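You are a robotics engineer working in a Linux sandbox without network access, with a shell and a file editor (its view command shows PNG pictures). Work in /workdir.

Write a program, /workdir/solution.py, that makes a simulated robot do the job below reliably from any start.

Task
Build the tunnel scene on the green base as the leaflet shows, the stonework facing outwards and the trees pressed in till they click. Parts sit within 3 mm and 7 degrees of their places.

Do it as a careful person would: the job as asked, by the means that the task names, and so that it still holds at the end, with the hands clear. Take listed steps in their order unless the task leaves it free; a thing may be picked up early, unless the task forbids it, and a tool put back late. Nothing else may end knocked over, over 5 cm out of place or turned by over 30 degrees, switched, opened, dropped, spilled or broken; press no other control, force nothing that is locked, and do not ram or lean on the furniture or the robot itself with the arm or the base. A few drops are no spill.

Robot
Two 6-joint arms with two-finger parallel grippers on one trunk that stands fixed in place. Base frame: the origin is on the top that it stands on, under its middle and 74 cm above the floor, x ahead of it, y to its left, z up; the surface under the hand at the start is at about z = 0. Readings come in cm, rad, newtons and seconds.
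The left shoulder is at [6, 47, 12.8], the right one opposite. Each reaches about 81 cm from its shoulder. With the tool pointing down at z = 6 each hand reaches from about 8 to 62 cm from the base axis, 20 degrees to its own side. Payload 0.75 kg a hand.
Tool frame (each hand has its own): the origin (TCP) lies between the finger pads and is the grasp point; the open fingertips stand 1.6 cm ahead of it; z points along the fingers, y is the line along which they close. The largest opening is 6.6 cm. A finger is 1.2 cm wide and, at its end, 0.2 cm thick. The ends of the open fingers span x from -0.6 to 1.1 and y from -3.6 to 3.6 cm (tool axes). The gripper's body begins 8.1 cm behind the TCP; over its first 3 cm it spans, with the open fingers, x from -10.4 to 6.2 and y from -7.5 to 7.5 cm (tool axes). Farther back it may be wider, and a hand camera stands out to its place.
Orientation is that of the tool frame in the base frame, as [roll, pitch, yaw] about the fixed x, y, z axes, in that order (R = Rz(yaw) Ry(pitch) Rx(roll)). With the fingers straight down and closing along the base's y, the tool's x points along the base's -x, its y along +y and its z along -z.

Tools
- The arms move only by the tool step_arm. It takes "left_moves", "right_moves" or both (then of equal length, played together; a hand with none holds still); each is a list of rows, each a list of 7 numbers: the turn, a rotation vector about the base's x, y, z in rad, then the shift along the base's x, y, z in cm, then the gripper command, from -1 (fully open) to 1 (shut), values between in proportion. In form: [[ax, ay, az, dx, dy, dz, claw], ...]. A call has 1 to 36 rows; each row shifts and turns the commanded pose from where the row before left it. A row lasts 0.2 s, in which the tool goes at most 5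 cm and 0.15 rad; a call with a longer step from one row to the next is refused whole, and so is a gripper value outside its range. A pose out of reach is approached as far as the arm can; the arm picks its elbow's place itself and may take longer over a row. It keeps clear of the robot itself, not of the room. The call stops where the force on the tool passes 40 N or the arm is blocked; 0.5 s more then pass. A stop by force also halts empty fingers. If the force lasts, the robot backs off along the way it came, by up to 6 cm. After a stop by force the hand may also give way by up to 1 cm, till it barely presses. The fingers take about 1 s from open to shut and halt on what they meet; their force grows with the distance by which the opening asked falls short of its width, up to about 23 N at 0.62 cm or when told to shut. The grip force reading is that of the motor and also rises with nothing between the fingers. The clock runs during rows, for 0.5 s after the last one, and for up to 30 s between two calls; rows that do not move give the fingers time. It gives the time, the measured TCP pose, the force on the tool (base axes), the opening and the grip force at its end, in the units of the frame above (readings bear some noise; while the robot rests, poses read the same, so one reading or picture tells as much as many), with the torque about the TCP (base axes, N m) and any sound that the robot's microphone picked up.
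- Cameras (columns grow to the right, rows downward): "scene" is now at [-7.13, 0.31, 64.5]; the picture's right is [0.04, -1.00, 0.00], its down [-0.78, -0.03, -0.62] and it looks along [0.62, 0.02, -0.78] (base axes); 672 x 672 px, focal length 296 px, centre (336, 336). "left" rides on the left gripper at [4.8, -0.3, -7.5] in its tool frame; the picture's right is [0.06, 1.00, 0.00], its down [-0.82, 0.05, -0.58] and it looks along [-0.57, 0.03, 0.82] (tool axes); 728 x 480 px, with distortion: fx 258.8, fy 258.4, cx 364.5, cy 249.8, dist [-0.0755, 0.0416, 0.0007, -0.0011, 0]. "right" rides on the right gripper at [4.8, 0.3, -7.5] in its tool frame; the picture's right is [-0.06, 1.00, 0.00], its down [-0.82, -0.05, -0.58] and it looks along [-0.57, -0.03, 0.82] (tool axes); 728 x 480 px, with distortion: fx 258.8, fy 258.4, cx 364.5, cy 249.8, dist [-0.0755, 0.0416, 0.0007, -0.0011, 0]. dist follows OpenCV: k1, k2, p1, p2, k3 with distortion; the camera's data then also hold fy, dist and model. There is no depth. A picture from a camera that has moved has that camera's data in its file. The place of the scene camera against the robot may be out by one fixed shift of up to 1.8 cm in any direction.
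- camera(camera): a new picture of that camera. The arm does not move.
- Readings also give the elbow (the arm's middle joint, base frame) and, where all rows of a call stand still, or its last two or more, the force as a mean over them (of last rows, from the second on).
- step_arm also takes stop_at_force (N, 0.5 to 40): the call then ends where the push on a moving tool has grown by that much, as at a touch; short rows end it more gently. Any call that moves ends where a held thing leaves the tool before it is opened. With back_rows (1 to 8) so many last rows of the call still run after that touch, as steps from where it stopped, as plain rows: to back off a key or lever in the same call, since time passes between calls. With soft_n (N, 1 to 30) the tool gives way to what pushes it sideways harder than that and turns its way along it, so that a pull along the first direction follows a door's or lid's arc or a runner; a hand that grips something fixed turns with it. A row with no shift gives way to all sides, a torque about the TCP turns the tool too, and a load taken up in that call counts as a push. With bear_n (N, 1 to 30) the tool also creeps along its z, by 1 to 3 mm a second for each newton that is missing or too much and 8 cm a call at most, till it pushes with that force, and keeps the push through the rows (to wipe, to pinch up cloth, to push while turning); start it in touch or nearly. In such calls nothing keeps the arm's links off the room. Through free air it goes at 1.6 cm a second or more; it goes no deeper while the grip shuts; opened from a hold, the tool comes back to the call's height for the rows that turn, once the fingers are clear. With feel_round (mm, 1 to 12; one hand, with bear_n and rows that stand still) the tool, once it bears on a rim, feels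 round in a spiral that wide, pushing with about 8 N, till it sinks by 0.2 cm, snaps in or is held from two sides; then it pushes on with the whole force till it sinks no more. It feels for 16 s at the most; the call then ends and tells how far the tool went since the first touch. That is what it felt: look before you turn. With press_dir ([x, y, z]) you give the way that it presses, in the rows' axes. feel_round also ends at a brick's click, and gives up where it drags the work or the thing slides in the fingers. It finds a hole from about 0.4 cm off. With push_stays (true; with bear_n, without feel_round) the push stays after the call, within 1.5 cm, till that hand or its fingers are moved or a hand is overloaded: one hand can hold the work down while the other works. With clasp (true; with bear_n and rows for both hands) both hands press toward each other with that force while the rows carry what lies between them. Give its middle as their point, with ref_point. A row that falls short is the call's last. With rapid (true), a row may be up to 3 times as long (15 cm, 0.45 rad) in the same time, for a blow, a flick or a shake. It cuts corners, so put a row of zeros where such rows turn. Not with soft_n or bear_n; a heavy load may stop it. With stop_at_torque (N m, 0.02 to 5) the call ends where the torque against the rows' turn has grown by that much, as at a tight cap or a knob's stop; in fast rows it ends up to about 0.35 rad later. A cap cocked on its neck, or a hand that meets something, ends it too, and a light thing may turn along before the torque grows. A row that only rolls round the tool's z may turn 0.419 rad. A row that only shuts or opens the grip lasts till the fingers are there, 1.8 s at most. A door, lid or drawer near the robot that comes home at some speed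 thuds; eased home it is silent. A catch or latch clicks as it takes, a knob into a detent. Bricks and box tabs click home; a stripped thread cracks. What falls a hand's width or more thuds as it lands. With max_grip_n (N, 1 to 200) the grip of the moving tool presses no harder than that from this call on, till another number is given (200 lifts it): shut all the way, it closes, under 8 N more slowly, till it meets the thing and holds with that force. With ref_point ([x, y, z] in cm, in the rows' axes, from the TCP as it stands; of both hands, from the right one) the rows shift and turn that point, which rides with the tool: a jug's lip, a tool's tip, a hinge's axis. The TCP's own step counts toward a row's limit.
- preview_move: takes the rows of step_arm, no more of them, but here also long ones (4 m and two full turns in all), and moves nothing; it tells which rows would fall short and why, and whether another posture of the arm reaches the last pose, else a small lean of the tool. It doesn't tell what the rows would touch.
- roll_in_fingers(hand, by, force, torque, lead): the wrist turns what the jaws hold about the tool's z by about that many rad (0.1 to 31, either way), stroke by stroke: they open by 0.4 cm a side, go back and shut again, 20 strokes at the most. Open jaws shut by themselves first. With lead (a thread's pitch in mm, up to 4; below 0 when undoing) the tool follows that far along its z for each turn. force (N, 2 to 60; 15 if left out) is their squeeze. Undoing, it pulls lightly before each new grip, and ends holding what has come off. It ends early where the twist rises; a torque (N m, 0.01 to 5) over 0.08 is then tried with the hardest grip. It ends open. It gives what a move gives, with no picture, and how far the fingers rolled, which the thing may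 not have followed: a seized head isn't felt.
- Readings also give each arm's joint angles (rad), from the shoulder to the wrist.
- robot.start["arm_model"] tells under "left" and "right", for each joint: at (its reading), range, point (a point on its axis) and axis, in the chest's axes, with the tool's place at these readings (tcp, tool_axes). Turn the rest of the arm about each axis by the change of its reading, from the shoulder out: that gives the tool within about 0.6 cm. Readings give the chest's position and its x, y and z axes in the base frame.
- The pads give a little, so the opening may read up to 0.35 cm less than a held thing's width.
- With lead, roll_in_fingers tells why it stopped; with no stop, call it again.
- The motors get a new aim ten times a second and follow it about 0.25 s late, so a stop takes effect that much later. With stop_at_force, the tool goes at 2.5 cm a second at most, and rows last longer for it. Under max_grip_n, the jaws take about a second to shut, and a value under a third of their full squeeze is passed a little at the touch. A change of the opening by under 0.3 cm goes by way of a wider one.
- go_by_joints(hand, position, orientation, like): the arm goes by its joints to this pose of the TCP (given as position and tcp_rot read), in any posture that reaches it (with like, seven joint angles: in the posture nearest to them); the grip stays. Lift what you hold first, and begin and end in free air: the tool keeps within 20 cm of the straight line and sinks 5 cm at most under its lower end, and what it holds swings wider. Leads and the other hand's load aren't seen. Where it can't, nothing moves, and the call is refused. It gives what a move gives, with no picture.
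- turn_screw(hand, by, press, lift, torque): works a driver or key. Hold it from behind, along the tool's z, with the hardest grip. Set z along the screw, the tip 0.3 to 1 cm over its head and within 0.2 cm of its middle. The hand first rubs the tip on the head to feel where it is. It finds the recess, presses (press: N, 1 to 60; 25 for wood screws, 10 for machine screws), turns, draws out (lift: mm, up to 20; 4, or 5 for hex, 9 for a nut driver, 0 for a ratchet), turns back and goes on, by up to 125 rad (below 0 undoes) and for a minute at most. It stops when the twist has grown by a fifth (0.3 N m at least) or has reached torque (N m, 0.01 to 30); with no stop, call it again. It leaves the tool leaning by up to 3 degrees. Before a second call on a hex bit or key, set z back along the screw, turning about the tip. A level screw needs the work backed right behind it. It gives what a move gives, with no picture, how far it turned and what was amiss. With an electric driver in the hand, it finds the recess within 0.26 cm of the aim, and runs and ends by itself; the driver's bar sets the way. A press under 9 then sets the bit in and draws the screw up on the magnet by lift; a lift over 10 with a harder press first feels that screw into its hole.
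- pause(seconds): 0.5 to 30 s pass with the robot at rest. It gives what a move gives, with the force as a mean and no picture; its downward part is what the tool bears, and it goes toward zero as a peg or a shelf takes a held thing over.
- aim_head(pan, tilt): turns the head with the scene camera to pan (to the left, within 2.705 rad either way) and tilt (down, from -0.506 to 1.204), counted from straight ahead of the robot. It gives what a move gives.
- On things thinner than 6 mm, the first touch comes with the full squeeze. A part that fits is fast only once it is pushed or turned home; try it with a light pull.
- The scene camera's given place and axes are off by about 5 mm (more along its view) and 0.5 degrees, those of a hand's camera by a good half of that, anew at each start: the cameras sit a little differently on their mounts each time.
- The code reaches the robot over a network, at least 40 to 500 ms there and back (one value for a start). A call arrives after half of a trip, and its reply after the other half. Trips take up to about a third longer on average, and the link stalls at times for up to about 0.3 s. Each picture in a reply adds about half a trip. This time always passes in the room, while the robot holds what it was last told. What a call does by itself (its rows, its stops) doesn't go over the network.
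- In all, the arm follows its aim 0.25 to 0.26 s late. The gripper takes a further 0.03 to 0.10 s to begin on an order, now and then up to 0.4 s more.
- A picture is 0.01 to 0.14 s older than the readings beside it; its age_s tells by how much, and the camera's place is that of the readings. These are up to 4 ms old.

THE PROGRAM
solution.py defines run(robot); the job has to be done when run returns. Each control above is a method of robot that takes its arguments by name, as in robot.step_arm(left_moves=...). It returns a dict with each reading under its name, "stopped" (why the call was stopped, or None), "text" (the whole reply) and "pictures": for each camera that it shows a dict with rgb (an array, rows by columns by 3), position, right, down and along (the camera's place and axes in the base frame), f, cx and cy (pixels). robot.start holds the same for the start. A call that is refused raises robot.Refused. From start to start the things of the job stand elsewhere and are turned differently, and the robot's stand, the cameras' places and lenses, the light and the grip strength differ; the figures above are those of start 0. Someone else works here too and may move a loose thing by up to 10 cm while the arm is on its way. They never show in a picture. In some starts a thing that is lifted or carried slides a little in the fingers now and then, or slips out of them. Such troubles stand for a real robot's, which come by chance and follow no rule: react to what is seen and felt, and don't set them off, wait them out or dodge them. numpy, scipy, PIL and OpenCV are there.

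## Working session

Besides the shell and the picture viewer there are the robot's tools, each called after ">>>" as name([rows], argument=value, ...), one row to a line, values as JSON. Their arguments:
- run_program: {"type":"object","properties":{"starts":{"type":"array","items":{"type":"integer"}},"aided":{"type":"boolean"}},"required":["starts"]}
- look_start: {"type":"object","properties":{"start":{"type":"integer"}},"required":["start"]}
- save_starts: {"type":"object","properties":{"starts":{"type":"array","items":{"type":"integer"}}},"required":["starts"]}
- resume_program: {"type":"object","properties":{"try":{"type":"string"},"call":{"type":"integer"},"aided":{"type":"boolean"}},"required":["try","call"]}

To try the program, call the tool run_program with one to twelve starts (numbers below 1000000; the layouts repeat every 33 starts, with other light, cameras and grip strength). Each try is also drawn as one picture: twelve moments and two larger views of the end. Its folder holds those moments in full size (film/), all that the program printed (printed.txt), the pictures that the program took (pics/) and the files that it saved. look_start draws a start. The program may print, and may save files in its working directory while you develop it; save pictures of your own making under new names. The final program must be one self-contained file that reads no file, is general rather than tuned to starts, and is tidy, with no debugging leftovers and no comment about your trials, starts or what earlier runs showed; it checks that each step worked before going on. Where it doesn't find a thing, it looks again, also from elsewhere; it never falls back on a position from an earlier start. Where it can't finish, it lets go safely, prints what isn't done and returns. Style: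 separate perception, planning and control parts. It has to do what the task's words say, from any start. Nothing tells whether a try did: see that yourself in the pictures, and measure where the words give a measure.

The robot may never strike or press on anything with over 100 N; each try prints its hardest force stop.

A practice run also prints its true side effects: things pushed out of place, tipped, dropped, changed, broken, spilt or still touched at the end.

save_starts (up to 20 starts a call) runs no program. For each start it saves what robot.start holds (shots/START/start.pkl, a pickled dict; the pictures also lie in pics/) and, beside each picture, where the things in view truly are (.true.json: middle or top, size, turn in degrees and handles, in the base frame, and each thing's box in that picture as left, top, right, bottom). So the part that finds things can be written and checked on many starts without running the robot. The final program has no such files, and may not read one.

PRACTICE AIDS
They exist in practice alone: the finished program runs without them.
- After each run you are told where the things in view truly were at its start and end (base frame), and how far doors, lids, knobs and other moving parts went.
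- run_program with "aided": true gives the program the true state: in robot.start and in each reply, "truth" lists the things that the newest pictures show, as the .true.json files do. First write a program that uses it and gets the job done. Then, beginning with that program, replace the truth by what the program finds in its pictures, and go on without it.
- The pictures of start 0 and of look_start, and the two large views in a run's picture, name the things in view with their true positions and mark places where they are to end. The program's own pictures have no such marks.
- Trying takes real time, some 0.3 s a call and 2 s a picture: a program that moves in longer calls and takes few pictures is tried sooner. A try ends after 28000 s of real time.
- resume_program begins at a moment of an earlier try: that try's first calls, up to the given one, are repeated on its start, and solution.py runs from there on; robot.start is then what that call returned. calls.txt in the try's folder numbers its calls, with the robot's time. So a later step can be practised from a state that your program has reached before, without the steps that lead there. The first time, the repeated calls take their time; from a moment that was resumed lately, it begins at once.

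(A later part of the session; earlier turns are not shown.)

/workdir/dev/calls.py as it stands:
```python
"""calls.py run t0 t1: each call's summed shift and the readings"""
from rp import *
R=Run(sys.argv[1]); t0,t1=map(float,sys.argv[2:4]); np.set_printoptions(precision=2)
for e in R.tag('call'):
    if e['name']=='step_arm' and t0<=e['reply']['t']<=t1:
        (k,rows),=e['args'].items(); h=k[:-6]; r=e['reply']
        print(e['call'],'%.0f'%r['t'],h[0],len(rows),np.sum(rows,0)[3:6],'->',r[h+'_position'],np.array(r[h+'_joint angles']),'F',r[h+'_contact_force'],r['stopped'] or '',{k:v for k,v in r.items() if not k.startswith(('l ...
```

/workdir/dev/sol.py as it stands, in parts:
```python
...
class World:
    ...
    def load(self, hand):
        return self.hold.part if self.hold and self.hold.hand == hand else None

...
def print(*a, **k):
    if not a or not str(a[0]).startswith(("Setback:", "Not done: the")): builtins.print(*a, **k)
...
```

```bash
cd /workdir/runs && sed -n 567,636p 024_start209/trace.txt | cut -c1-150 | grep -v " pic "; echo; sed -n 576,616p 024_start212/trace.txt | cut -c1-150 | grep -v " pic "; cd ../dev; ./py calls.py 024_212 1268 1280 | cut -c1-200; ./py calls.py 024_209 1408 1420 | cut -c1-200
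```

```text
 1384 plan tree [12.   7.8] ('left', 0, 'from', array([-36.03,   1.21,  -2.54]), 'to', array([12.  ,  7.81,  0.02]), 'tilt 38', 'call', 696)
 1395    measure tree [195, 196] agr 0.79 sup 0.77 spill 0.00 pat 1.00 ext 117 [-0.01 -0.01 -0.01  0.54 -0.16  0.03]
 1397       trim 1 [-0.02 -0.04 -0.14 -0.67  0.43  0.01]
 1403       lower 3 [-0.04 -0.07 -0.24] [6.3, -10.6, 0.9]
 1403    measure tree [197, 198] agr 0.84 sup 0.72 spill 0.00 pat 1.00 ext 115 [ 0.    0.02  0.    0.21 -0.12  0.01]
 1410       trim 4 [-0.03  0.07  0.16 -0.11  0.29  0.07]
 1412    !! snap None
 1414       press 3.5 [-0.07 -0.07  0.02]
 1417       grip left 2.26 2.44
 1417    !! pop None
 1418       grip left 2.61 2.59
 1420       grip left 2.96 3.0
 1422       grip left 4.05 4.11
 1424    measure tree [199, 200] agr 0.83 sup 0.83 spill 0.00 pat 1.00 ext 130 [ 0.02  0.03  0.01  0.09 -0.06  0.06]
 1424 EXAMINE tree
 1431       grip left 6.6 6.59
 1436    measure tree [201, 202] agr 0.83 sup 0.90 spill 0.00 pat 1.00 ext 128 [ 0.01  0.01  0.    0.09 -0.04 -0.05]
 1436 inspect
 1444    measure track [203, 204] agr 0.65 sup 0.88 spill 0.01 pat 1.79 ext 236 [-0.01  0.   -0.03 -0.45  0.28 -0.13]
 1444    measure slope [203, 204] agr 0.67 sup 0.84 spill 0.04 pat 1.00 ext 124 [-0.01  0.05  0.02  0.23 -0.1  -0.  ]
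 1444    measure track [203, 204] agr 0.65 sup 0.92 spill 0.01 pat 1.00 ext 245 [ 0.01  0.01 -0.01 -0.08  0.07  0.04]
 1444    measure portal [203, 204] agr 0.63 sup 0.79 spill 0.00 pat 1.00 ext 162 [ 0.01  0.01 -0.04  0.09 -0.   -0.4 ]
 1444    measure portal [203, 204] agr 0.59 sup 0.83 spill 0.00 pat 1.00 ext 167 [-0.01 -0.01 -0.06  0.07  0.05 -0.19]
 1444    measure slope [203, 204] none None
 1444    measure right-hand wall [203, 204] agr 0.83 sup 0.86 spill 0.00 pat 0.95 ext 47 [-0.01  0.   -0.03 -0.2  -0.37 -0.06]
 1444    measure right-hand wall [203, 204] agr 0.72 sup 0.66 spill 0.01 pat 0.64 ext 28 [ 0.01  0.   -0.01  0.01  0.07 -0.05]
 1444    measure left-hand wall [203, 204] agr 0.70 sup 0.73 spill 0.00 pat 0.75 ext 36 [-0.01  0.   -0.   -0.07 -0.05  0.04]
 1444    measure left-hand wall [203, 204] agr 0.82 sup 0.86 spill 0.01 pat 1.00 ext 94 [ 0.04  0.01 -0.05 -0.11  0.25  0.1 ]
 1444    measure hut [203, 204] agr 0.79 sup 0.81 spill 0.00 pat 1.00 ext 108 [-0.01  0.01 -0.02  0.06  0.01 -0.25]
 1444    measure hill [203, 204] agr 0.51 sup 0.72 spill 0.05 pat 1.00 ext 166 [ 0.01  0.01 -0.01 -0.1  -0.04 -0.01]
 1456 plan tree [12.   7.8] ('right', 0, 'from', array([11.99,  7.81,  0.05]), 'to', array([11.99,  7.81,  0.02]), 'tilt 15', 'call', 734)
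 1458       grip right 4.05 4.07
 1461    measure tree [206] agr 0.76 sup 0.91 spill 0.00 pat 1.00 ext 52 [ 0.    0.    0.01 -0.03 -0.02 -0.01]
 1465       trim 2 [-0.04  0.03 -0.21 -0.29  0.49 -0.12]
 1471       trim 2 [-0.    0.05 -0.02  0.16  0.07 -0.15]
 1471    !! snap None
 1472       grip right 0 2.44
 1472    !! pop None
 1481    measure tree [207, 208] agr 0.80 sup 0.73 spill 0.00 pat 1.00 ext 84 [-0.02  0.04  0.02  0.07 -0.18 -0.01]
 1484       trim 1 [-0.    0.05  0.16  0.56  0.32  0.21]
 1491       lower 4 [0.07 0.03 0.05] [-7.8, -7.8, -1.5]
 1491    measure tree [209, 210] agr 0.79 sup 0.74 spill 0.00 pat 1.00 ext 83 [ 0.02  0.   -0.01 -0.15 -0.24 -0.01]
 1496       trim 3 [ 0.01  0.05 -0.09  0.45  0.3  -0.02]
 1498    !! snap None
 1500       press 3.5 [-0.01  0.    0.07]
 1503       grip right 2.29 2.48
 1504       grip right 2.64 2.63
 1506       grip right 2.99 3.0
 1508       grip right 4.05 4.0
 1510    measure tree [211, 212] agr 0.81 sup 0.82 spill 0.00 pat 1.00 ext 95 [ 0.01 -0.01 -0.01  0.03 -0.04 -0.03]
 1522       grip right 6.6 6.59

 1265    measure tree [193, 194] agr 0.81 sup 0.86 spill 0.00 pat 1.00 ext 80 [ 0.02 -0.01 -0.    0.03 -0.01 -0.02]
 1269       trim 2 [ 0.01  0.03 -0.05  0.22  0.04  0.3 ]
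 1271    !! snap None
 1273       press 3.5 [-0.01  0.    0.05]
 1273    !! pop None
 1276       grip left 2.29 2.49
 1277       grip left 2.64 2.68
 1278       grip left 2.99 2.97
 1280       grip left 4.05 4.07
 1282    measure tree [195, 196] agr 0.83 sup 0.85 spill 0.00 pat 1.00 ext 92 [-0.01 -0.01 -0.02  0.02 -0.03 -0.01]
 1282 EXAMINE tree
 1295    measure tree [197, 198] agr 0.83 sup 0.91 spill 0.00 pat 1.00 ext 129 [-0.01  0.01 -0.01  0.    0.02 -0.  ]
 1303       grip left 6.6 6.58
 1303 plan tree [-11.5   7.5] ('left', 0, 'from', array([-11.5 ,   7.52,   0.06]), 'to', array([-11.49,   7.48,   0.01]), 'tilt 7', 'call', 727)
 1304       grip left 4.05 4.07
 1308    measure tree [200] agr 0.83 sup 0.90 spill 0.00 pat 1.00 ext 47 [-0.   -0.01  0.    0.02  0.05 -0.03]
 1311       trim 2 [ 0.03 -0.03 -0.15  0.07  0.14  0.04]
 1316       trim 2 [ 0.01 -0.02 -0.02  0.12 -0.07  0.04]
 1316    !! snap None
 1318       grip left 0 2.44
 1318    !! pop None
 1325    measure tree [201, 202] agr 0.83 sup 0.84 spill 0.00 pat 1.00 ext 71 [ 0.   -0.02 -0.02 -0.21 -0.08 -0.  ]
 1333       trim 5 [-0.01 -0.05 -0.46  0.57 -0.08  0.12]
 1338       lower 3 [-0.12  0.12  0.06] [-6.2, 7.8, -3.5]
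 1338    measure tree [203, 204] agr 0.82 sup 0.85 spill 0.00 pat 1.00 ext 70 [-0.01 -0.04 -0.01 -0.24  0.11 -0.01]
 1344       trim 4 [ 0.02  0.   -0.09  0.57 -0.    0.01]
 1346    !! snap None
 1348       press 3.5 [ 0.01 -0.01  0.03]
 1351       grip left 2.29 2.49
709 1269 l 4 [-0.   -0.01  0.01] -> [46.73, 10.53, 9.08] [ 0.73  0.62  0.    1.12 -0.01  1.26 -0.01] F [-0.6, 1.5, -0.2]  {"left joints allow a turn about the tool's z of": [2.967, -2.967]}
710 1271 l 7 [-0.06  0.05 -0.98] -> [46.78, 10.5, 8.21] [ 0.73  0.64  0.    1.11 -0.01  1.26 -0.01] F [3.0, -3.4, 2.4]  {"left joints allow a turn about the tool's z of": [2.967, -2.967]}
711 1273 l 7 [-0.14  0.11 -0.58] -> [46.68, 10.58, 7.83] [ 0.73  0.62  0.    1.15 -0.01  1.22 -0.  ] F [-0.5, 0.1, -0.3]  {"left joints allow a turn about the tool's z of": [2.967, -2.967], 'heard': '
712 1274 l 4 [ 0.16 -0.12  0.33] -> [46.7, 10.56, 7.86] [ 0.73  0.62  0.    1.15 -0.01  1.22 -0.  ] F [2.8, -2.9, -0.4]  {"left joints allow a turn about the tool's z of": [2.967, -2.967], 'heard': 'p
713 1276 l 4 [0. 0. 0.] -> [46.7, 10.56, 7.86] [ 0.73  0.62  0.    1.15 -0.01  1.22 -0.  ] F [4.5, -2.7, 0.7]  {"left joints allow a turn about the tool's z of": [2.967, -2.967]}
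714 1277 l 4 [0. 0. 0.] -> [46.73, 10.59, 7.87] [ 0.73  0.62  0.    1.15 -0.01  1.22 -0.  ] F [1.8, -1.4, -0.4]  {"left joints allow a turn about the tool's z of": [2.967, -2.967]}
715 1278 l 4 [0. 0. 0.] -> [46.6, 10.54, 7.88] [ 0.73  0.62  0.    1.15 -0.    1.23 -0.  ] F [-4.0, 2.3, -1.6]  {"left joints allow a turn about the tool's z of": [2.967, -2.967]}
716 1280 l 4 [0. 0. 0.] -> [46.62, 10.51, 7.9] [ 0.73  0.62  0.    1.15 -0.    1.22 -0.  ] F [0.3, -1.3, -0.3]  {"left joints allow a turn about the tool's z of": [2.967, -2.967]}
710 1408 l 4 [ 0.    0.01 -0.  ] -> [47.34, -6.82, 8.61] [ 0.99  0.92  0.    0.7  -0.32  0.99  0.63] F [2.4, -5.2, -0.7]  {"left joints allow a turn about the tool's z of": [3.665, -2.443]}
711 1410 l 4 [ 0.01 -0.01 -0.14] -> [47.38, -6.85, 8.66] [ 0.99  0.92  0.    0.7  -0.32  0.99  0.63] F [2.0, -1.7, -0.1]  {"left joints allow a turn about the tool's z of": [3.665, -2.269]}
712 1412 l 7 [-0.09  0.01 -1.01] -> [47.44, -6.82, 8.23] [ 0.99  0.93  0.    0.7  -0.33  0.98  0.63] F [-0.6, 1.4, 0.9]  {"left joints allow a turn about the tool's z of": [3.665, -2.269]}
713 1414 l 8 [-0.13  0.2  -0.56] -> [47.38, -6.72, 7.6] [ 0.99  0.93  0.    0.71 -0.32  0.98  0.64] F [6.9, -10.1, 2.3]  {"left joints allow a turn about the tool's z of": [3.665, -2.269], 'heard': 's
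714 1415 l 4 [ 0.17 -0.13  0.49] -> [47.4, -6.74, 7.6] [ 0.99  0.93  0.    0.71 -0.33  0.98  0.64] F [5.7, -9.4, 0.7]  {"left joints allow a turn about the tool's z of": [3.665, -2.269]}
715 1417 l 4 [0. 0. 0.] -> [47.41, -6.74, 7.6] [ 0.99  0.93  0.    0.71 -0.33  0.98  0.65] F [-0.8, -0.9, -1.7]  {"left joints allow a turn about the tool's z of": [3.665, -2.269]}
716 1418 l 4 [0. 0. 0.] -> [47.36, -6.7, 7.5] [ 0.99  0.93  0.    0.72 -0.33  0.97  0.65] F [6.9, -8.0, 1.0]  {"left joints allow a turn about the tool's z of": [3.665, -2.269], 'heard': 'pop'}
717 1420 l 4 [0. 0. 0.] -> [47.25, -6.7, 7.27] [ 0.99  0.93  0.    0.72 -0.33  0.97  0.65] F [6.3, -11.9, 0.9]  {"left joints allow a turn about the tool's z of": [3.665, -2.269]}
```

```bash
cd /workdir/dev && cat > t70.py <<'E'
import pickle,glob,collections
c=collections.Counter(); keys=collections.Counter()
for f in sorted(glob.glob('../runs/02[0-4]_start*/log.pkl')):
    try: L=pickle.load(open(f,'rb'))
    except Exception as e: continue
    for e in L:
        if e['tag']=='call':
            if e['reply'].get('heard'): c[e['name'],str(e['reply']['heard'])]+=1
            if e['name']=='camera': keys[tuple(sorted(e['reply']))]+=1
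print(c); print(keys)
E
./py t70.py
```

```text
Counter({('step_arm', 'snap'): 75, ('step_arm', 'pop'): 9})
Counter({('pic', 'stopped', 'taken', 'truth'): 6004})
```

```bash
cd /workdir && cat src/a_geometry.py src/b_kit.py src/c_body.py
```

```text
"""Builds the short tunnel scene with two arms.

Units are cm and rad. A pose is a 4 x 4 matrix. The file has six parts: geometry, the kit as
the leaflet shows it, the robot's body, perception, planning, and control with the job itself.
"""
import os
import re
from collections import Counter
from contextlib import contextmanager, suppress
from dataclasses import dataclass, replace
from functools import cache
from itertools import cycle, islice, product, takewhile

os.environ.setdefault("OPENBLAS_NUM_THREADS", "1")

import cv2
import numpy as np
from scipy.spatial import ConvexHull
from scipy.spatial.transform import Rotation

cv2.setNumThreads(1)

# ======================================================================================
# Geometry
# ======================================================================================

X, Y, Z = np.eye(3)
DEG = np.pi / 180
ORIGIN = np.eye(4)
RANDOM = np.random.default_rng(0)


def length(v):
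    return np.linalg.norm(v, axis=-1)


def unit(v):
    return v / np.maximum(length(v), 1e-12)[..., None]


def turn(rotvec):
    return Rotation.from_rotvec(np.reshape(rotvec, (-1, 3))).as_matrix().reshape(np.shape(rotvec) + (3,))


def rotvec(matrix):
    return Rotation.from_matrix(matrix).as_rotvec()


def swing(a, b):
    """The shortest rotation that takes the direction a to b."""
    return turn(unit(np.cross(a, b)) * np.arctan2(length(np.cross(a, b)), a @ b))


def pose(position=(0, 0, 0), rotation=np.eye(3)):
    """One pose, or a stack of them where positions or rotations come in a stack."""
    T = np.zeros(np.broadcast_shapes(np.shape(position)[:-1], rotation.shape[:-2]) + (4, 4))
    T[..., :3, :3], T[..., :3, 3], T[..., 3, 3] = rotation, position, 1
    return T


def flat_pose(x, y, z=0.0, yaw=0.0):
    return pose((x, y, z), turn(yaw * Z))


def inverse(T):
    back = np.swapaxes(T[..., :3, :3], -1, -2)
    return pose(-(back @ T[..., :3, 3:])[..., 0], back)


def apply(T, points):
    """The points carried by a pose, or by each of a stack of poses."""
    moved = np.asarray(points) @ np.swapaxes(T[..., :3, :3], -1, -2)
    return moved + (T[..., None, :3, 3] if np.ndim(points) > 1 else T[..., :3, 3])


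def shifted(T, shift):
    return pose(T[..., :3, 3] + shift, T[..., :3, :3])


def nudged(T, step):
    """T shifted by step[:3] and turned about its own origin by step[3:], both in outer axes."""
    return pose(T[..., :3, 3] + step[..., :3], turn(step[..., 3:]) @ T[..., :3, :3])


def gap(A, B):
    """The step that nudges pose B onto pose A."""
    return np.concatenate([A[..., :3, 3] - B[..., :3, 3], rotvec((A @ inverse(B))[..., :3, :3])], -1)


def between(A, B, count):
    """So many poses on the straight way from A to B, ending with B."""
    return nudged(A, np.linspace(0, 1, count + 1)[1:, None] * gap(B, A))


def skew(v):
    return np.array([[0, -v[2], v[1]], [v[2], 0, -v[0]], [-v[1], v[0], 0]])


def grid(xs, ys, z):
    return np.stack(np.broadcast_arrays(xs[None, :], ys[:, None], z), -1)


def box(x, y, z):
    """Corners of a box; each side is (low, high), or a half width about zero."""
    x, y, z = ((-s, s) if np.isscalar(s) else s for s in (x, y, z))
    return np.array([(a, b, c) for a in x for b in y for c in z], float)


def prism(outline, axis, half):
    """Corners of a flat outline drawn out both ways along an axis."""
    return np.vstack([np.insert(np.array(outline, float), axis, s, axis=1) for s in (-half, half)])


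def lathe(profile, centre=(0, 0), sides=12):
    """Corners of a round body with the given (radius, height) rings."""
    angles = np.arange(sides) * 2 * np.pi / sides
    return np.array([(centre[0] + r * np.cos(a), centre[1] + r * np.sin(a), z)
                     for r, z in profile for a in angles])


def rectangle(x, y, half_x, half_y, z=0.0):
    return np.array([(x + a * half_x, y + b * half_y, z) for a, b in ((-1, -1), (1, -1), (1, 1), (-1, 1))])


class Shape:
    """A rigid body made of convex pieces, each (material, corners).

    Marks are level outlines on its top, each (material that lies around it, corners).
    """

    def __init__(self, pieces, marks=(), spacing=0.25):
        self.materials = np.array([material for material, _ in pieces])
        self.corners = np.vstack([corners for _, corners in pieces])
        hulls = [ConvexHull(corners) for _, corners in pieces]
        planes = [np.unique(hull.equations.round(6), axis=0) for hull in hulls]
        self.planes = np.vstack(planes).astype(np.float32)
        self.first_plane = np.cumsum([0] + [len(p) for p in planes[:-1]])
        self.middle, self.half = (self.corners.min(0) + self.corners.max(0)) / 2, np.ptp(self.corners, axis=0) / 2
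        self.radius = length(self.corners - self.middle).max()
        self.hulls, self.marks = hulls, marks
        self._sample_edges(hulls, marks, spacing)
        probes = np.vstack([self.corners, self.points[~self.marked]])
        self.probes = probes[np.unique(np.round(probes / spacing), axis=0, return_index=True)[1]]

    def _sample_edges(self, hulls, marks, spacing):
        """Spreads points along all edges, each with its direction, its two faces and its material."""
        edges = []
        for piece, hull in enumerate(hulls):
            for face, neighbours in enumerate(hull.neighbors):
                for k, other in enumerate(neighbours):
                    left, right = hull.equations[face, :3], hull.equations[other, :3]
                    if other > face and left @ right < 0.9995:
                        a, b = hull.points[np.delete(hull.simplices[face], k)]
                        ends = (a, b) if np.cross(left, right) @ (b - a) > 0 else (b, a)
                        edges.append((*ends, left, right, self.materials[piece], piece))
        for material, corners in marks:
            edges += [(corners[k], corners[k - 1], Z, Z, material, -1) for k in range(len(corners))]
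        a, b, left, right, material, piece = (np.array(column) for column in zip(*edges))
        lengths = length(b - a)
        counts = np.maximum(1, np.round(lengths / spacing)).astype(int)
        edge = np.repeat(np.arange(len(edges)), counts)
        points = a[edge] + np.concatenate([(np.arange(n) + 0.5) / n for n in counts])[:, None] * (b - a)[edge]
        tangents, left, right, piece = unit(b - a)[edge], left[edge], right[edge], piece[edge]
        others = (np.arange(len(hulls)) != piece[:, None]) & (piece[:, None] >= 0)

        def buried(offsets):
            return ((self.piece_distances(points + offsets) < 0) & others).any(1)

        # Where a face lies against another piece, the surface runs on like its mirror image.
        left_joined = buried(0.012 * left - 0.04 * np.cross(tangents, left))[:, None]
        right_joined = buried(0.012 * right + 0.04 * np.cross(tangents, right))[:, None]
        overlap = 2 * np.vecdot(left, right)[:, None]
        left, right = np.where(left_joined, right - overlap * left, left), np.where(right_joined, left - overlap * right, right)
        keep = ~(buried(0.04 * np.cross(tangents, left) - 0.012 * left) | buried(0.01 * unit(left + right))
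                 | buried(-0.04 * np.cross(tangents, right) - 0.012 * right))
        self.points, self.tangents, self.left, self.right = points[keep], tangents[keep], left[keep], right[keep]
        self.material, self.marked = material[edge][keep], piece[keep] < 0
        self.lengths = (lengths / counts)[edge][keep]
        self.sharp = np.vecdot(self.left, self.right) < 0.7

    def piece_distances(self, points):
        heights = np.asarray(points, np.float32) @ self.planes[:, :3].T + self.planes[:, 3]
        return np.maximum.reduceat(heights, self.first_plane, axis=-1)

    def distance(self, points):
        """Signed distance of points from the surface; near corners it errs on the low side."""
        return self.piece_distances(points).min(-1)

    def on_marked_top(self, points):
        """Which points lie on the material that the marks bound."""
        inside = np.zeros(len(points), bool)
        for _, corners in self.marks:
            sides = np.cross(corners - np.roll(corners, 1, 0), Z)
            heights = points @ sides.T - (corners * sides).sum(1)
            inside ^= (heights > 0).all(1) | (heights < 0).all(1)
        return inside & (abs(points[:, 2] - corners[0, 2]) < 0.02)

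    def cast(self, eye, rays):
        """For rays from one point: the multiple of each at which it enters (inf: never), and the material."""
        reach, material = np.full(len(rays), np.inf), np.full(len(rays), -1)
        toward = self.middle - eye
        near = np.flatnonzero(toward @ toward - np.maximum(rays @ toward, 0) ** 2 / (rays ** 2 @ np.ones(3))
                              < self.radius ** 2)
        with np.errstate(divide="ignore", invalid="ignore"):
            height = (self.planes[:, :3] @ eye + self.planes[:, 3]).astype(np.float32)[:, None]
            for start in range(0, len(near), 2000):
                chosen = near[start:start + 2000]
                climb = self.planes[:, :3] @ rays[chosen].T.astype(np.float32)
                crossing = -height / climb
                enter = np.maximum.reduceat(np.where(climb < 0, crossing, 0), self.first_plane)
                leave = np.minimum.reduceat(np.where(climb >= 0, crossing, np.inf), self.first_plane)
                enter[~(enter < leave)] = np.inf
                reach[chosen], material[chosen] = enter.min(0), self.materials[enter.argmin(0)]
        hit = np.flatnonzero(np.isfinite(reach))
        if self.marks:
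            material[hit[self.on_marked_top(eye + reach[hit, None] * rays[hit])]] = self.marks[0][0]
        return reach, np.where(np.isfinite(reach), material, -1)


def cast(solids, eye, rays):
    """The multiple of each ray at which it first meets one of the (shape, pose) pairs, and the material there."""
    reach, material = np.full(len(rays), np.inf), np.full(len(rays), -1)
    for shape, T in solids:
        hit, found = shape.cast((eye - T[:3, 3]) @ T[:3, :3], rays @ T[:3, :3])
        material = np.where(hit < reach, found, material)
        reach = np.minimum(hit, reach)
    return reach, material


def clearance(links, solids, enough, hopeless=-np.inf):
    """How far some (shape, stack of poses) pairs keep from the solids at each of their poses, up to `enough`.

    A distance that is known to be below `hopeless` isn't worked out any further.
    """
    least = np.full(len(links[0][1]), float(enough))

    def boxes_meet(outer, inner, relative):
        extents = abs(relative[..., :3, :3]) @ inner.half + outer.half + enough
        return (abs(apply(relative, inner.middle) - outer.middle) < extents).all(-1)

    def probe(outer, inner, relative, rows):
        points = relative[:, :3, :3] @ inner.probes.T + relative[:, :3, 3:]
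        row, column = np.nonzero((abs(points - outer.middle[:, None]) < outer.half[:, None] + enough).all(1))
        np.minimum.at(least, rows[row], outer.distance(points[row, :, column]))

    middles, radii = np.reshape([apply(T, other.middle) for other, T in solids], (-1, 3)), [o.radius for o, _ in solids]
    for shape, poses in links:
        close = length(apply(poses, shape.middle)[:, None] - middles) - radii < shape.radius + enough
        for k in np.flatnonzero(close.any(0)):
            other, T = solids[k]
            there, back = inverse(T) @ poses, inverse(poses) @ T
            near = np.flatnonzero((least > hopeless) & boxes_meet(other, shape, there) & boxes_meet(shape, other, back))
            for start in range(0, len(near), 40):
                rows = near[start:start + 40]
                probe(other, shape, there[rows], rows)
                probe(shape, other, back[rows], rows)
    return least


# ======================================================================================
# The kit, as the leaflet shows it
# ======================================================================================
# World frame: fixed to the work board, with its origin where the middle of the base's top
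# belongs; x runs to the right, y to the back, z up. A seated part has z = 0 on the base's top.

WOOD, MAT, GRASS, STONE, TURF, LEAF, BARK, BRICK, SLATE, CREAM, ROBOT, MOTLEY = range(12)
TABLE_TOP, MAT_TOP, RACK_TOP, BATTEN_TOP = -3.3, -2.2, -1.0, -1.5
TAB, CHAMFER = 0.8, 0.25  # the depth of a slot, and of the funnel at its mouth
LEAN = 8 * DEG  # how far a portal can tip in its slot
BED_DEPTH, HUT_DEPTH = 0.3, 0.3
HUT_PLACE = (10.5, -6.2)
TREE_HOLES = ((12.0, 7.8), (-11.5, 7.5), (-10.5, -7.0))
SIDES = (1, -1)


def arch(material, outer, inner, axis, half):
    """The convex pieces of an arch whose right half lies between two lines of points."""
    return [(material, prism(np.array([outer[k], outer[k + 1], inner[k + 1], inner[k]]) * (side, 1), axis, half))
            for side in SIDES for k in range(len(outer) - 1)]


def base_shape():
    cuts = [rectangle(0, 0, 14.9, 2.7), rectangle(*HUT_PLACE, 1.7, 1.3), rectangle(0, 0, 15.1, 11)[::-1]]
    cuts += [lathe([(0.43, 0)], hole) for hole in TREE_HOLES]
    for y in SIDES:
        cuts += [rectangle(0, 4.25 * y, 2.2, 0.6), rectangle(0, 7.7 * y, 2.2, 2.0)]
        for x in SIDES:
            cuts += [rectangle(3.4 * x, 4.0 * y, 0.425, 0.8), rectangle(3.4 * x, 7.58 * y, 0.425, 2.0)]
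    return Shape([(WOOD, box(15.1, 11, (MAT_TOP, 0)))], [(GRASS, cut) for cut in cuts], spacing=0.4)


def board_shape():
    pieces = [(WOOD, box(33, (-18.6, 11.4), (TABLE_TOP, MAT_TOP))),
              (WOOD, box((-32.25, -17), (-16.1, 11), (MAT_TOP, RACK_TOP)))]
    pieces += [(WOOD, box(0.4, 2.5, (MAT_TOP, BATTEN_TOP)) + (x, -15.9, 0)) for x in (-4.5, 4.5, 19.5, 28.5)]
    return Shape(pieces, [(MAT, rectangle(0, -3.6, 33, 15, MAT_TOP)[::-1])], spacing=0.8)


def track_shape():
    sleepers = [(STONE, box(7.2, 0.82, (0.66, 0.78)) + (0, 1.27 * side, 0)) for side in SIDES]
    return Shape([(STONE, box(7.25, 2.49, (0, 0.66)))] + sleepers, spacing=0.3)


def portal_shape():
    outer = [(4.65, 0), (4.65, 3.3), (4.65, 6.2), (2.2, 6.2), (0, 6.2)]
    inner = [(3.2, 0), (3.7, 3.3), (3.45, 4.15), (2.2, 4.95), (0, 5.25)]
    tabs = [(STONE, box(0.6, 0.22, (-TAB, 0)) + (4 * side, 0, 0)) for side in SIDES]
    return Shape(arch(STONE, outer, inner, 1, 0.3) + tabs + [(STONE, box(2.2, 0.3, (6.2, 6.8)))])


def wall_shape(high_end):
    pieces = [box((-2.8, -2.05), 0.3, (0, 1.1)), box(1.8, 0.22, (-TAB, 0)),
              prism([(-2.05, 0), (-2.05, 1.1), (2.25, 3.8), (2.8, 3.8), (2.8, 0)], 1, 0.3)]
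    return Shape([(STONE, corners * (high_end, 1, 1)) for corners in pieces], spacing=0.2)


def hill_shape():
    outer = [(4.8, 0), (4.8, 4.8), (4.66, 6.0), (4.05, 7.16), (2.95, 8.05), (1.54, 8.6), (0, 8.77)]
    inner = [(3.88, 0), (3.88, 3.3), (3.56, 3.87), (3.07, 4.41), (2.27, 4.89), (1.21, 5.22), (0, 5.34)]
    tabs = [(TURF, box(2, 0.4, (-TAB, 0)) + (0, 4.25 * side, 0)) for side in SIDES]
    bushes = [(LEAF, lathe([(0.55, -0.05), (0.3, 0.28)], sides=6) @ turn(-0.2 * y * X).T + (x, y, z))
              for x, y, z in ((1.6, -3.6, 7.55), (-1.45, -2.8, 8.1), (0.2, -0.9, 8.67), (-1.2, 2.3, 8.3), (1.4, 3.3, 7.8))]
    return Shape(arch(TURF, outer, inner, 0, 2.88) + tabs + bushes, spacing=0.3)


def slope_shape():
    wedge = prism([(-2.8, 0), (-2.8, 0.76), (1.49, 3.83), (2.8, 4.47), (2.8, 0)], 0, 2.88)
    rock = lathe([(0.67, 2.0), (1.29, 3.4), (1.36, 4.5), (1.0, 5.6), (0.47, 6.25)], sides=10) * (1, 0.8, 1)
    return Shape([(TURF, wedge), (TURF, box(2, 1.8, (-TAB, 0))), (STONE, rock - 0.2 * Y)])


def hut_shape():
    return Shape([(BRICK, box(1.5, 1.1, (0, 1.9))), (SLATE, prism([(-1.2, 1.9), (1.2, 1.9), (0, 2.7)], 0, 1.6)),
                  (BRICK, box((0.92, 1.3), (0.3, 0.68), (2.1, 3.1))),
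                  (CREAM, box((-1.15, -0.4), (-1.12, -1.0), (0.05, 1.5)))], spacing=0.15)


def tree_shape():
    crown = [(0.4, 1.35), (0.93, 2.0), (1.25, 2.8), (1.33, 3.8), (1.24, 4.8), (0.92, 5.6), (0.3, 6.2)]
    return Shape([(BARK, lathe([(0.25, -TAB), (0.25, 1.5)], sides=10)), (LEAF, lathe(crown)),
                  (BARK, lathe([(0.67, -0.03), (0.66, 0.1), (0.26, 0.5)], sides=10))], spacing=0.15)


BASE, BOARD = base_shape(), board_shape()
TABLE = Shape([(WOOD, box(72, (-45, 33), (TABLE_TOP - 10, TABLE_TOP)))], spacing=100)
CABLES = Shape([(MOTLEY, box((-73, -59.5), (-40, 31), (TABLE_TOP, TABLE_TOP + 2)))], spacing=100)
ROOM_WALLS = [Shape([(MOTLEY, box(x, y, (-10, 60)))], spacing=100)
              for x, y in (((-90, -73), 60), ((71.5, 90), 60), (90, (33, 50)))]
LEAFLET = Shape([(MOTLEY, prism([(14.9, TABLE_TOP), (35.8, 21.2), (45, TABLE_TOP)], 0, 23))], spacing=3)


@dataclass(eq=False)
class Grip:
    """A way to hold a part: the point between the pads, the line along which they close and the width there."""
    point: tuple
    axis: np.ndarray
    width: float
    cost: float = 0.0
    beyond: float = 0.25  # how far the fingertips reach past the point
    flat: bool = True  # whether the pads lie on flat faces, which holds the part square to them


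@dataclass(eq=False)
class Kind:
    """One sort of part."""
    name: str
    shape: Shape
    seats: list  # its poses on the base, in the order in which they are filled
    depth: float  # how far it sinks into a seat
    way_in: list  # the offsets from a seat, in its own axes, through which it comes down to the seat's mouth
    grips: list
    rests: list  # those of its axes that may point up when it is put down on a flat place
    perches: list = ()  # its poses in the rack or on the battens
    symmetry: int = 1  # in how many turns about its z it is the same
    pattern: tuple = None  # points on its patterned face, and the way through to the plain face
    clicks: bool = False


def track_kind():
    return Kind("track", track_shape(), [flat_pose(-7.45 * side, 0, -BED_DEPTH) for side in SIDES], BED_DEPTH,
                way_in=[(0, 0, 2.0), (0, 0, BED_DEPTH)],
                grips=[Grip((x, 0, 0.53), Y, 4.98, abs(x)) for x in (0, -1.5, 1.5)],
                rests=[Z], perches=[flat_pose(x, -15.9, BATTEN_TOP) for x in (0, 24)], symmetry=2,
                pattern=(grid(np.arange(-6.5, 6.6, 0.23), np.array([-1.6, -1.2, 1.2, 1.6]), 0.78), -0.78 * Z))


def portal_kind():
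    places = [(0, 5.8, 0)] + [(x * side, z, cost) for side in SIDES for x, z, cost in ((1.4, 5.7, 1), (3.6, 5.2, 3))]
    face = [(x, -0.3, z) for x in np.arange(-4, 4.1, 0.25) for z in (5.55, 5.85)]
    face += [(4.15 * side, -0.3, z) for z in np.arange(1, 5.4, 0.2) for side in SIDES]
    return Kind("portal", portal_shape(), [flat_pose(3.4 * side, 0, 0, 90 * DEG * side) for side in SIDES], TAB,
                way_in=[(0, 0, 2.6), (0, 0, TAB)],
                grips=[Grip((x, 0, z), Y, 0.6, cost) for x, z, cost in places]
                + [Grip((4.15 * side, 0, 3.0), X, 1.0, 5, beyond=0.0, flat=False) for side in SIDES],
                rests=[Y, -Y], perches=[flat_pose(-24.5, y, RACK_TOP, yaw) for y in (3.9, 8.9) for yaw in (0, np.pi)],
                pattern=(np.array(face), 0.6 * Y))


def wall_kind(name, high_end):
    places = (0.5, 1.4, 0), (-0.3, 1.4, 0.1), (-1.05, 1.25, 0.4), (1.5, 2.0, 0.8)
    face = [(x * high_end, -0.3, z) for x in np.arange(-1.6, 2.4, 0.25) for z in np.arange(0.5, 1.7 + 0.6 * x, 0.25)]
    return Kind(name, wall_shape(high_end),
                [flat_pose(-3.4 * high_end * side, 7.58 * side, 0, -90 * DEG * high_end * side) for side in SIDES], TAB,
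                way_in=[(-0.9 * high_end, 0, 2.6), (-0.04 * high_end, 0, TAB)],
                grips=[Grip((x * high_end, 0, z), Y, 0.6, cost) for x, z, cost in places]
                + [Grip((0, 0, 0.7), X, 5.6, 5, beyond=0.0)]
                + [Grip((x * high_end, 0, top / 2), Z, top, 7, beyond=0.0) for x, top in ((2.5, 3.8), (-2.5, 1.1))],
                rests=[Y, -Y], pattern=(np.array(face), 0.6 * Y),
                perches=[flat_pose(x, y, RACK_TOP, yaw) for x, y, yaw in product((-28.5, -20.5), (-6.1, -1.1), (0, np.pi))])


def hill_kind():
    grips = [Grip((0, 0, 7.55), X, 5.76)]
    for side in SIDES:
        grips += [Grip((0, 1.5 * side, 7.55), X, 5.76, 1.5), Grip((0, 3.7 * side, 5.4), X, 5.76, 3),
                  Grip((1.6 * side, 0, 7.05), Z, 3.5, 5, flat=False)]
        grips += [Grip((2.1 * side, y, 1.6), Y, 0.92, 5) for y in (-4.34, 4.34)]
    return Kind("hill", hill_shape(), [flat_pose(0, 0)], TAB, way_in=[(0, 0, 8.6), (0, 0, 6.2), (0, 0, TAB)],
                grips=grips, rests=[Z, X, -X, Y, -Y])


def slope_kind():
    rock = [Grip((0, -0.2, z), turn(yaw * Z) @ X, 2.3, cost + 0.5 * np.sin(yaw), beyond=0.5, flat=False)
            for z, cost in ((4.3, 0), (5.0, 1)) for yaw in np.arange(8) * np.pi / 8]
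    return Kind("slope", slope_shape(), [flat_pose(0, 7.7, 0, np.pi), flat_pose(0, -7.7)], TAB,
                way_in=[(0, -1.0, 5.6), (0, -0.7, 3.7), (0, -0.04, TAB)],
                grips=rock + [Grip((0, 0.8, 1.8), X, 5.76, 1)], rests=[Z, X, -X, -Y])


def hut_kind():
    return Kind("hut", hut_shape(), [flat_pose(*HUT_PLACE, -HUT_DEPTH)], HUT_DEPTH,
                way_in=[(0, 0, 2.0), (0, 0, HUT_DEPTH)],
                grips=[Grip((0, 0, 1.2), X, 3.05), Grip((0, 0, 1.2), Y, 2.3, 1), Grip((0, 0, 1.35), Z, 2.75, 7)],
                rests=[Z, X, -X, Y, -Y])


def tree_kind():
    return Kind("tree", tree_shape(), [flat_pose(*hole) for hole in TREE_HOLES], TAB, way_in=[(0, 0, 2.6), (0, 0, TAB)],
                grips=[Grip((0, 0, 3.8 + z), X, 2.55, 5 * abs(z), beyond=0.9, flat=False) for z in (0, -1, 1)]
                + [Grip((0, 0, -TAB), X, 0.55, 10, beyond=0.45, flat=False)],
                rests=[Y], perches=[flat_pose(x, -14, RACK_TOP) for x in (-30, -24.5, -19)], symmetry=24, clicks=True)


TRACK, PORTAL, HILL, SLOPE, HUT, TREE = track_kind(), portal_kind(), hill_kind(), slope_kind(), hut_kind(), tree_kind()
WALLS = wall_kind("right-hand wall", -1), wall_kind("left-hand wall", 1)
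PLATES = (PORTAL, *WALLS)
STEPS = [(kind, kind.seats[k]) for kinds in ((TRACK,), (PORTAL,), WALLS, (HILL,), (SLOPE,), (HUT,), (TREE,))
         for k in range(len(kinds[0].seats)) for kind in kinds]


# ======================================================================================
# The robot's body
# ======================================================================================

HANDS = ("left", "right")
SHOULDER = {"left": pose((6, 47, 12.8)), "right": pose((6, -47, 12.8))}
CAMERA_MOUNT = {"left": pose((4.75, -0.29, -7.515), turn((-0.4900, -0.4616, 1.4595))),
                "right": pose((4.75, 0.29, -7.515), turn((-0.4690, -0.4978, 1.5744)))}
ELBOW, FOREARM, WRIST_TO_TCP = np.array([5.955, 0, 30.005]), 30.0, 19.976
JOINT_LOW = np.array([-2.9, -0.9, 0.42, -2.6, 0.25, -3.05])
JOINT_HIGH = np.array([2.9, 1.2, 3.05, 2.6, 2.13, 3.05])
WIDE_OPEN, SHUT = 6.6, 0.2
PAD_X, FINGERTIP = 0.32, 1.63


def spin(axis, angles):
    """Rotation matrices about a fixed unit axis, one for each angle."""
    angles, K = np.asarray(angles)[..., None, None], skew(axis)
    return np.eye(3) + np.sin(angles) * K + (1 - np.cos(angles)) * (K @ K)


def link_poses(q):
    """Upper arm, forearm and tool as seen from the shoulder, for one set of joint angles or many."""
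    upper = spin(Z, q[..., 0]) @ spin(Y, q[..., 1])
    fore = upper @ spin(Y, q[..., 2]) @ spin(Z, q[..., 3])
    tool = fore @ spin(Y, q[..., 4]) @ spin(Z, q[..., 5])
    elbow = upper @ ELBOW
    tcp = elbow + FOREARM * fore[..., 2] + WRIST_TO_TCP * tool[..., 2]
    return pose(0 * elbow, upper), pose(elbow, fore), pose(tcp, tool)


def tool_pose(q):
    return link_poses(q)[2]


def joint_angles(T, least_elbow=0.0):
    """Joint angles for tool poses as seen from the shoulder; a far pose is neared as the elbow allows."""
    wrist = T[..., :3, 3] - WRIST_TO_TCP * T[..., :3, 2]
    upper, crook = length(ELBOW), np.arctan2(ELBOW[0], ELBOW[2])
    bend = np.arccos(np.clip(((wrist ** 2).sum(-1) - upper ** 2 - FOREARM ** 2) / (2 * upper * FOREARM), -1, 1))
    bend = np.maximum(bend, least_elbow - crook)
    waist = np.arctan2(wrist[..., 1], wrist[..., 0])
    shoulder = (np.arctan2(np.hypot(wrist[..., 0], wrist[..., 1]), wrist[..., 2]) - crook
                - np.arctan2(FOREARM * np.sin(bend), upper + FOREARM * np.cos(bend)))
    M = spin(Y, -shoulder - bend - crook) @ spin(Z, -waist) @ T[..., :3, :3]
    return np.stack([waist, shoulder, bend + crook, np.arctan2(M[..., 1, 2], M[..., 0, 2]),
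                     np.arccos(np.clip(M[..., 2, 2], -1, 1)), np.arctan2(M[..., 2, 1], -M[..., 2, 0])], -1)


def within_limits(q, margin=0.0):
    """Whether the joints are within their ranges, and the upper arm doesn't lean out over the table's side."""
    leaning = np.maximum(np.sin(margin - q[..., 1]), 0) * np.sin(q[..., 0])
    return ((q > JOINT_LOW + margin) & (q < JOINT_HIGH - margin)).all(-1) & (-0.55 < leaning) & (leaning < 0.34)


def finger_shape(side):
    """A finger of the shut gripper, in tool axes."""
    blade = np.vstack([box((-0.18, 0.825), (0, 0.182), (FINGERTIP, FINGERTIP))[::2],
                       box((-2.093, 2.165), (0.464, 2.479), (-4.5, -4.5))[::2]])
    bulge = [(1.818 + 1.039 * np.cos(a), -5.216 + 1.039 * np.sin(a)) for a in np.radians([-80, -40, 0, 20, 40, 60])]
    root = prism(bulge + [(1.965, -4.5), (-2.093, -4.5), (-2.3, -5.6), (-2.0, -6.3)], 1, 0.972) + 1.436 * Y
    slide = box((-2.6, 1.6), (0.4, 2.6), (-8, -6.2))
    return Shape([(ROBOT, corners * (1, side, 1)) for corners in (blade, root, slide)])


FINGERS = {side: finger_shape(side) for side in SIDES}
JAWS = Shape([(ROBOT, hull.points + side * WIDE_OPEN / 2 * Y) for side in SIDES for hull in FINGERS[side].hulls[:2]],
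             spacing=0.2)
PALM = Shape([(ROBOT, box((-2.9, 1.6), 7.5, (-10.2, -6.6))), (ROBOT, box((1, 6.4), 1.3, (-9.8, -7.0))),
              (ROBOT, prism([(-2.5, -10.5), (-8.6, -8.0), (-12.3, -12), (-12.3, -13.5), (-8, -15), (-2.5, -15)], 1, 2.4)),
              (ROBOT, box((-4.2, 3.2), 2.8, (-16, -8))), (ROBOT, lathe([(4.6, -23.5), (4.6, -15)], sides=8))],
             spacing=1.0)
UPPER_ARM_SHAPE = Shape([(ROBOT, box(3, 3, (0, 33))), (ROBOT, box(3.5, 5.8, (-4, 8))),
                         (ROBOT, box((-3, 9.5), 5.2, (26, 33.5)))], spacing=2.0)
FOREARM_SHAPE = Shape([(ROBOT, lathe([(5.5, -3), (5.5, 5), (3.6, 9)], sides=8)),
                       (ROBOT, lathe([(3.8, 5), (3.8, 32)], sides=8))], spacing=2.0)
FOOT = Shape([(ROBOT, lathe([(11.05, -12.8), (11.05, -11.8)], sides=8) @ turn(np.pi / 8 * Z)),
              (ROBOT, lathe([(7.0, -12), (6.8, -5.0)])), (ROBOT, lathe([(5.5, -5), (5.5, 2.5)])),
              (ROBOT, box((-20, 0), 5.5, (-12.8, -7.2)))], spacing=1.0)
MAST = Shape([(ROBOT, lathe([(5.2, 0), (5.2, 2), (4.0, 8.5)])),
              (ROBOT, np.vstack([lathe([(2, 4), (2, 10)], sides=8), lathe([(2, 66)], (-16.5, 0), sides=8)]))],
             spacing=1.0)


def hand_solids(T, opening):
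    """The hand at one tool pose or many, as (shape, pose) pairs: two fingers, then the palm."""
    return [(FINGERS[side], T @ pose(side * opening / 2 * Y)) for side in SIDES] + [(PALM, T)]


def room_to_foot(q, opening):
    """How far a hand keeps out of the ball around its arm's foot into which the robot refuses to bring it."""
    return np.min([length(apply(T, shape.probes) + 7.0 * Z).min(-1) - (9.5 if shape is PALM else 11.7)
                   for shape, T in hand_solids(tool_pose(q), opening)], 0)


def arm_solids(footing, q, opening):
    upper, fore, tool = (footing @ T for T in link_poses(q))
    return hand_solids(tool, opening) + [(FOREARM_SHAPE, fore), (UPPER_ARM_SHAPE, upper)]
```

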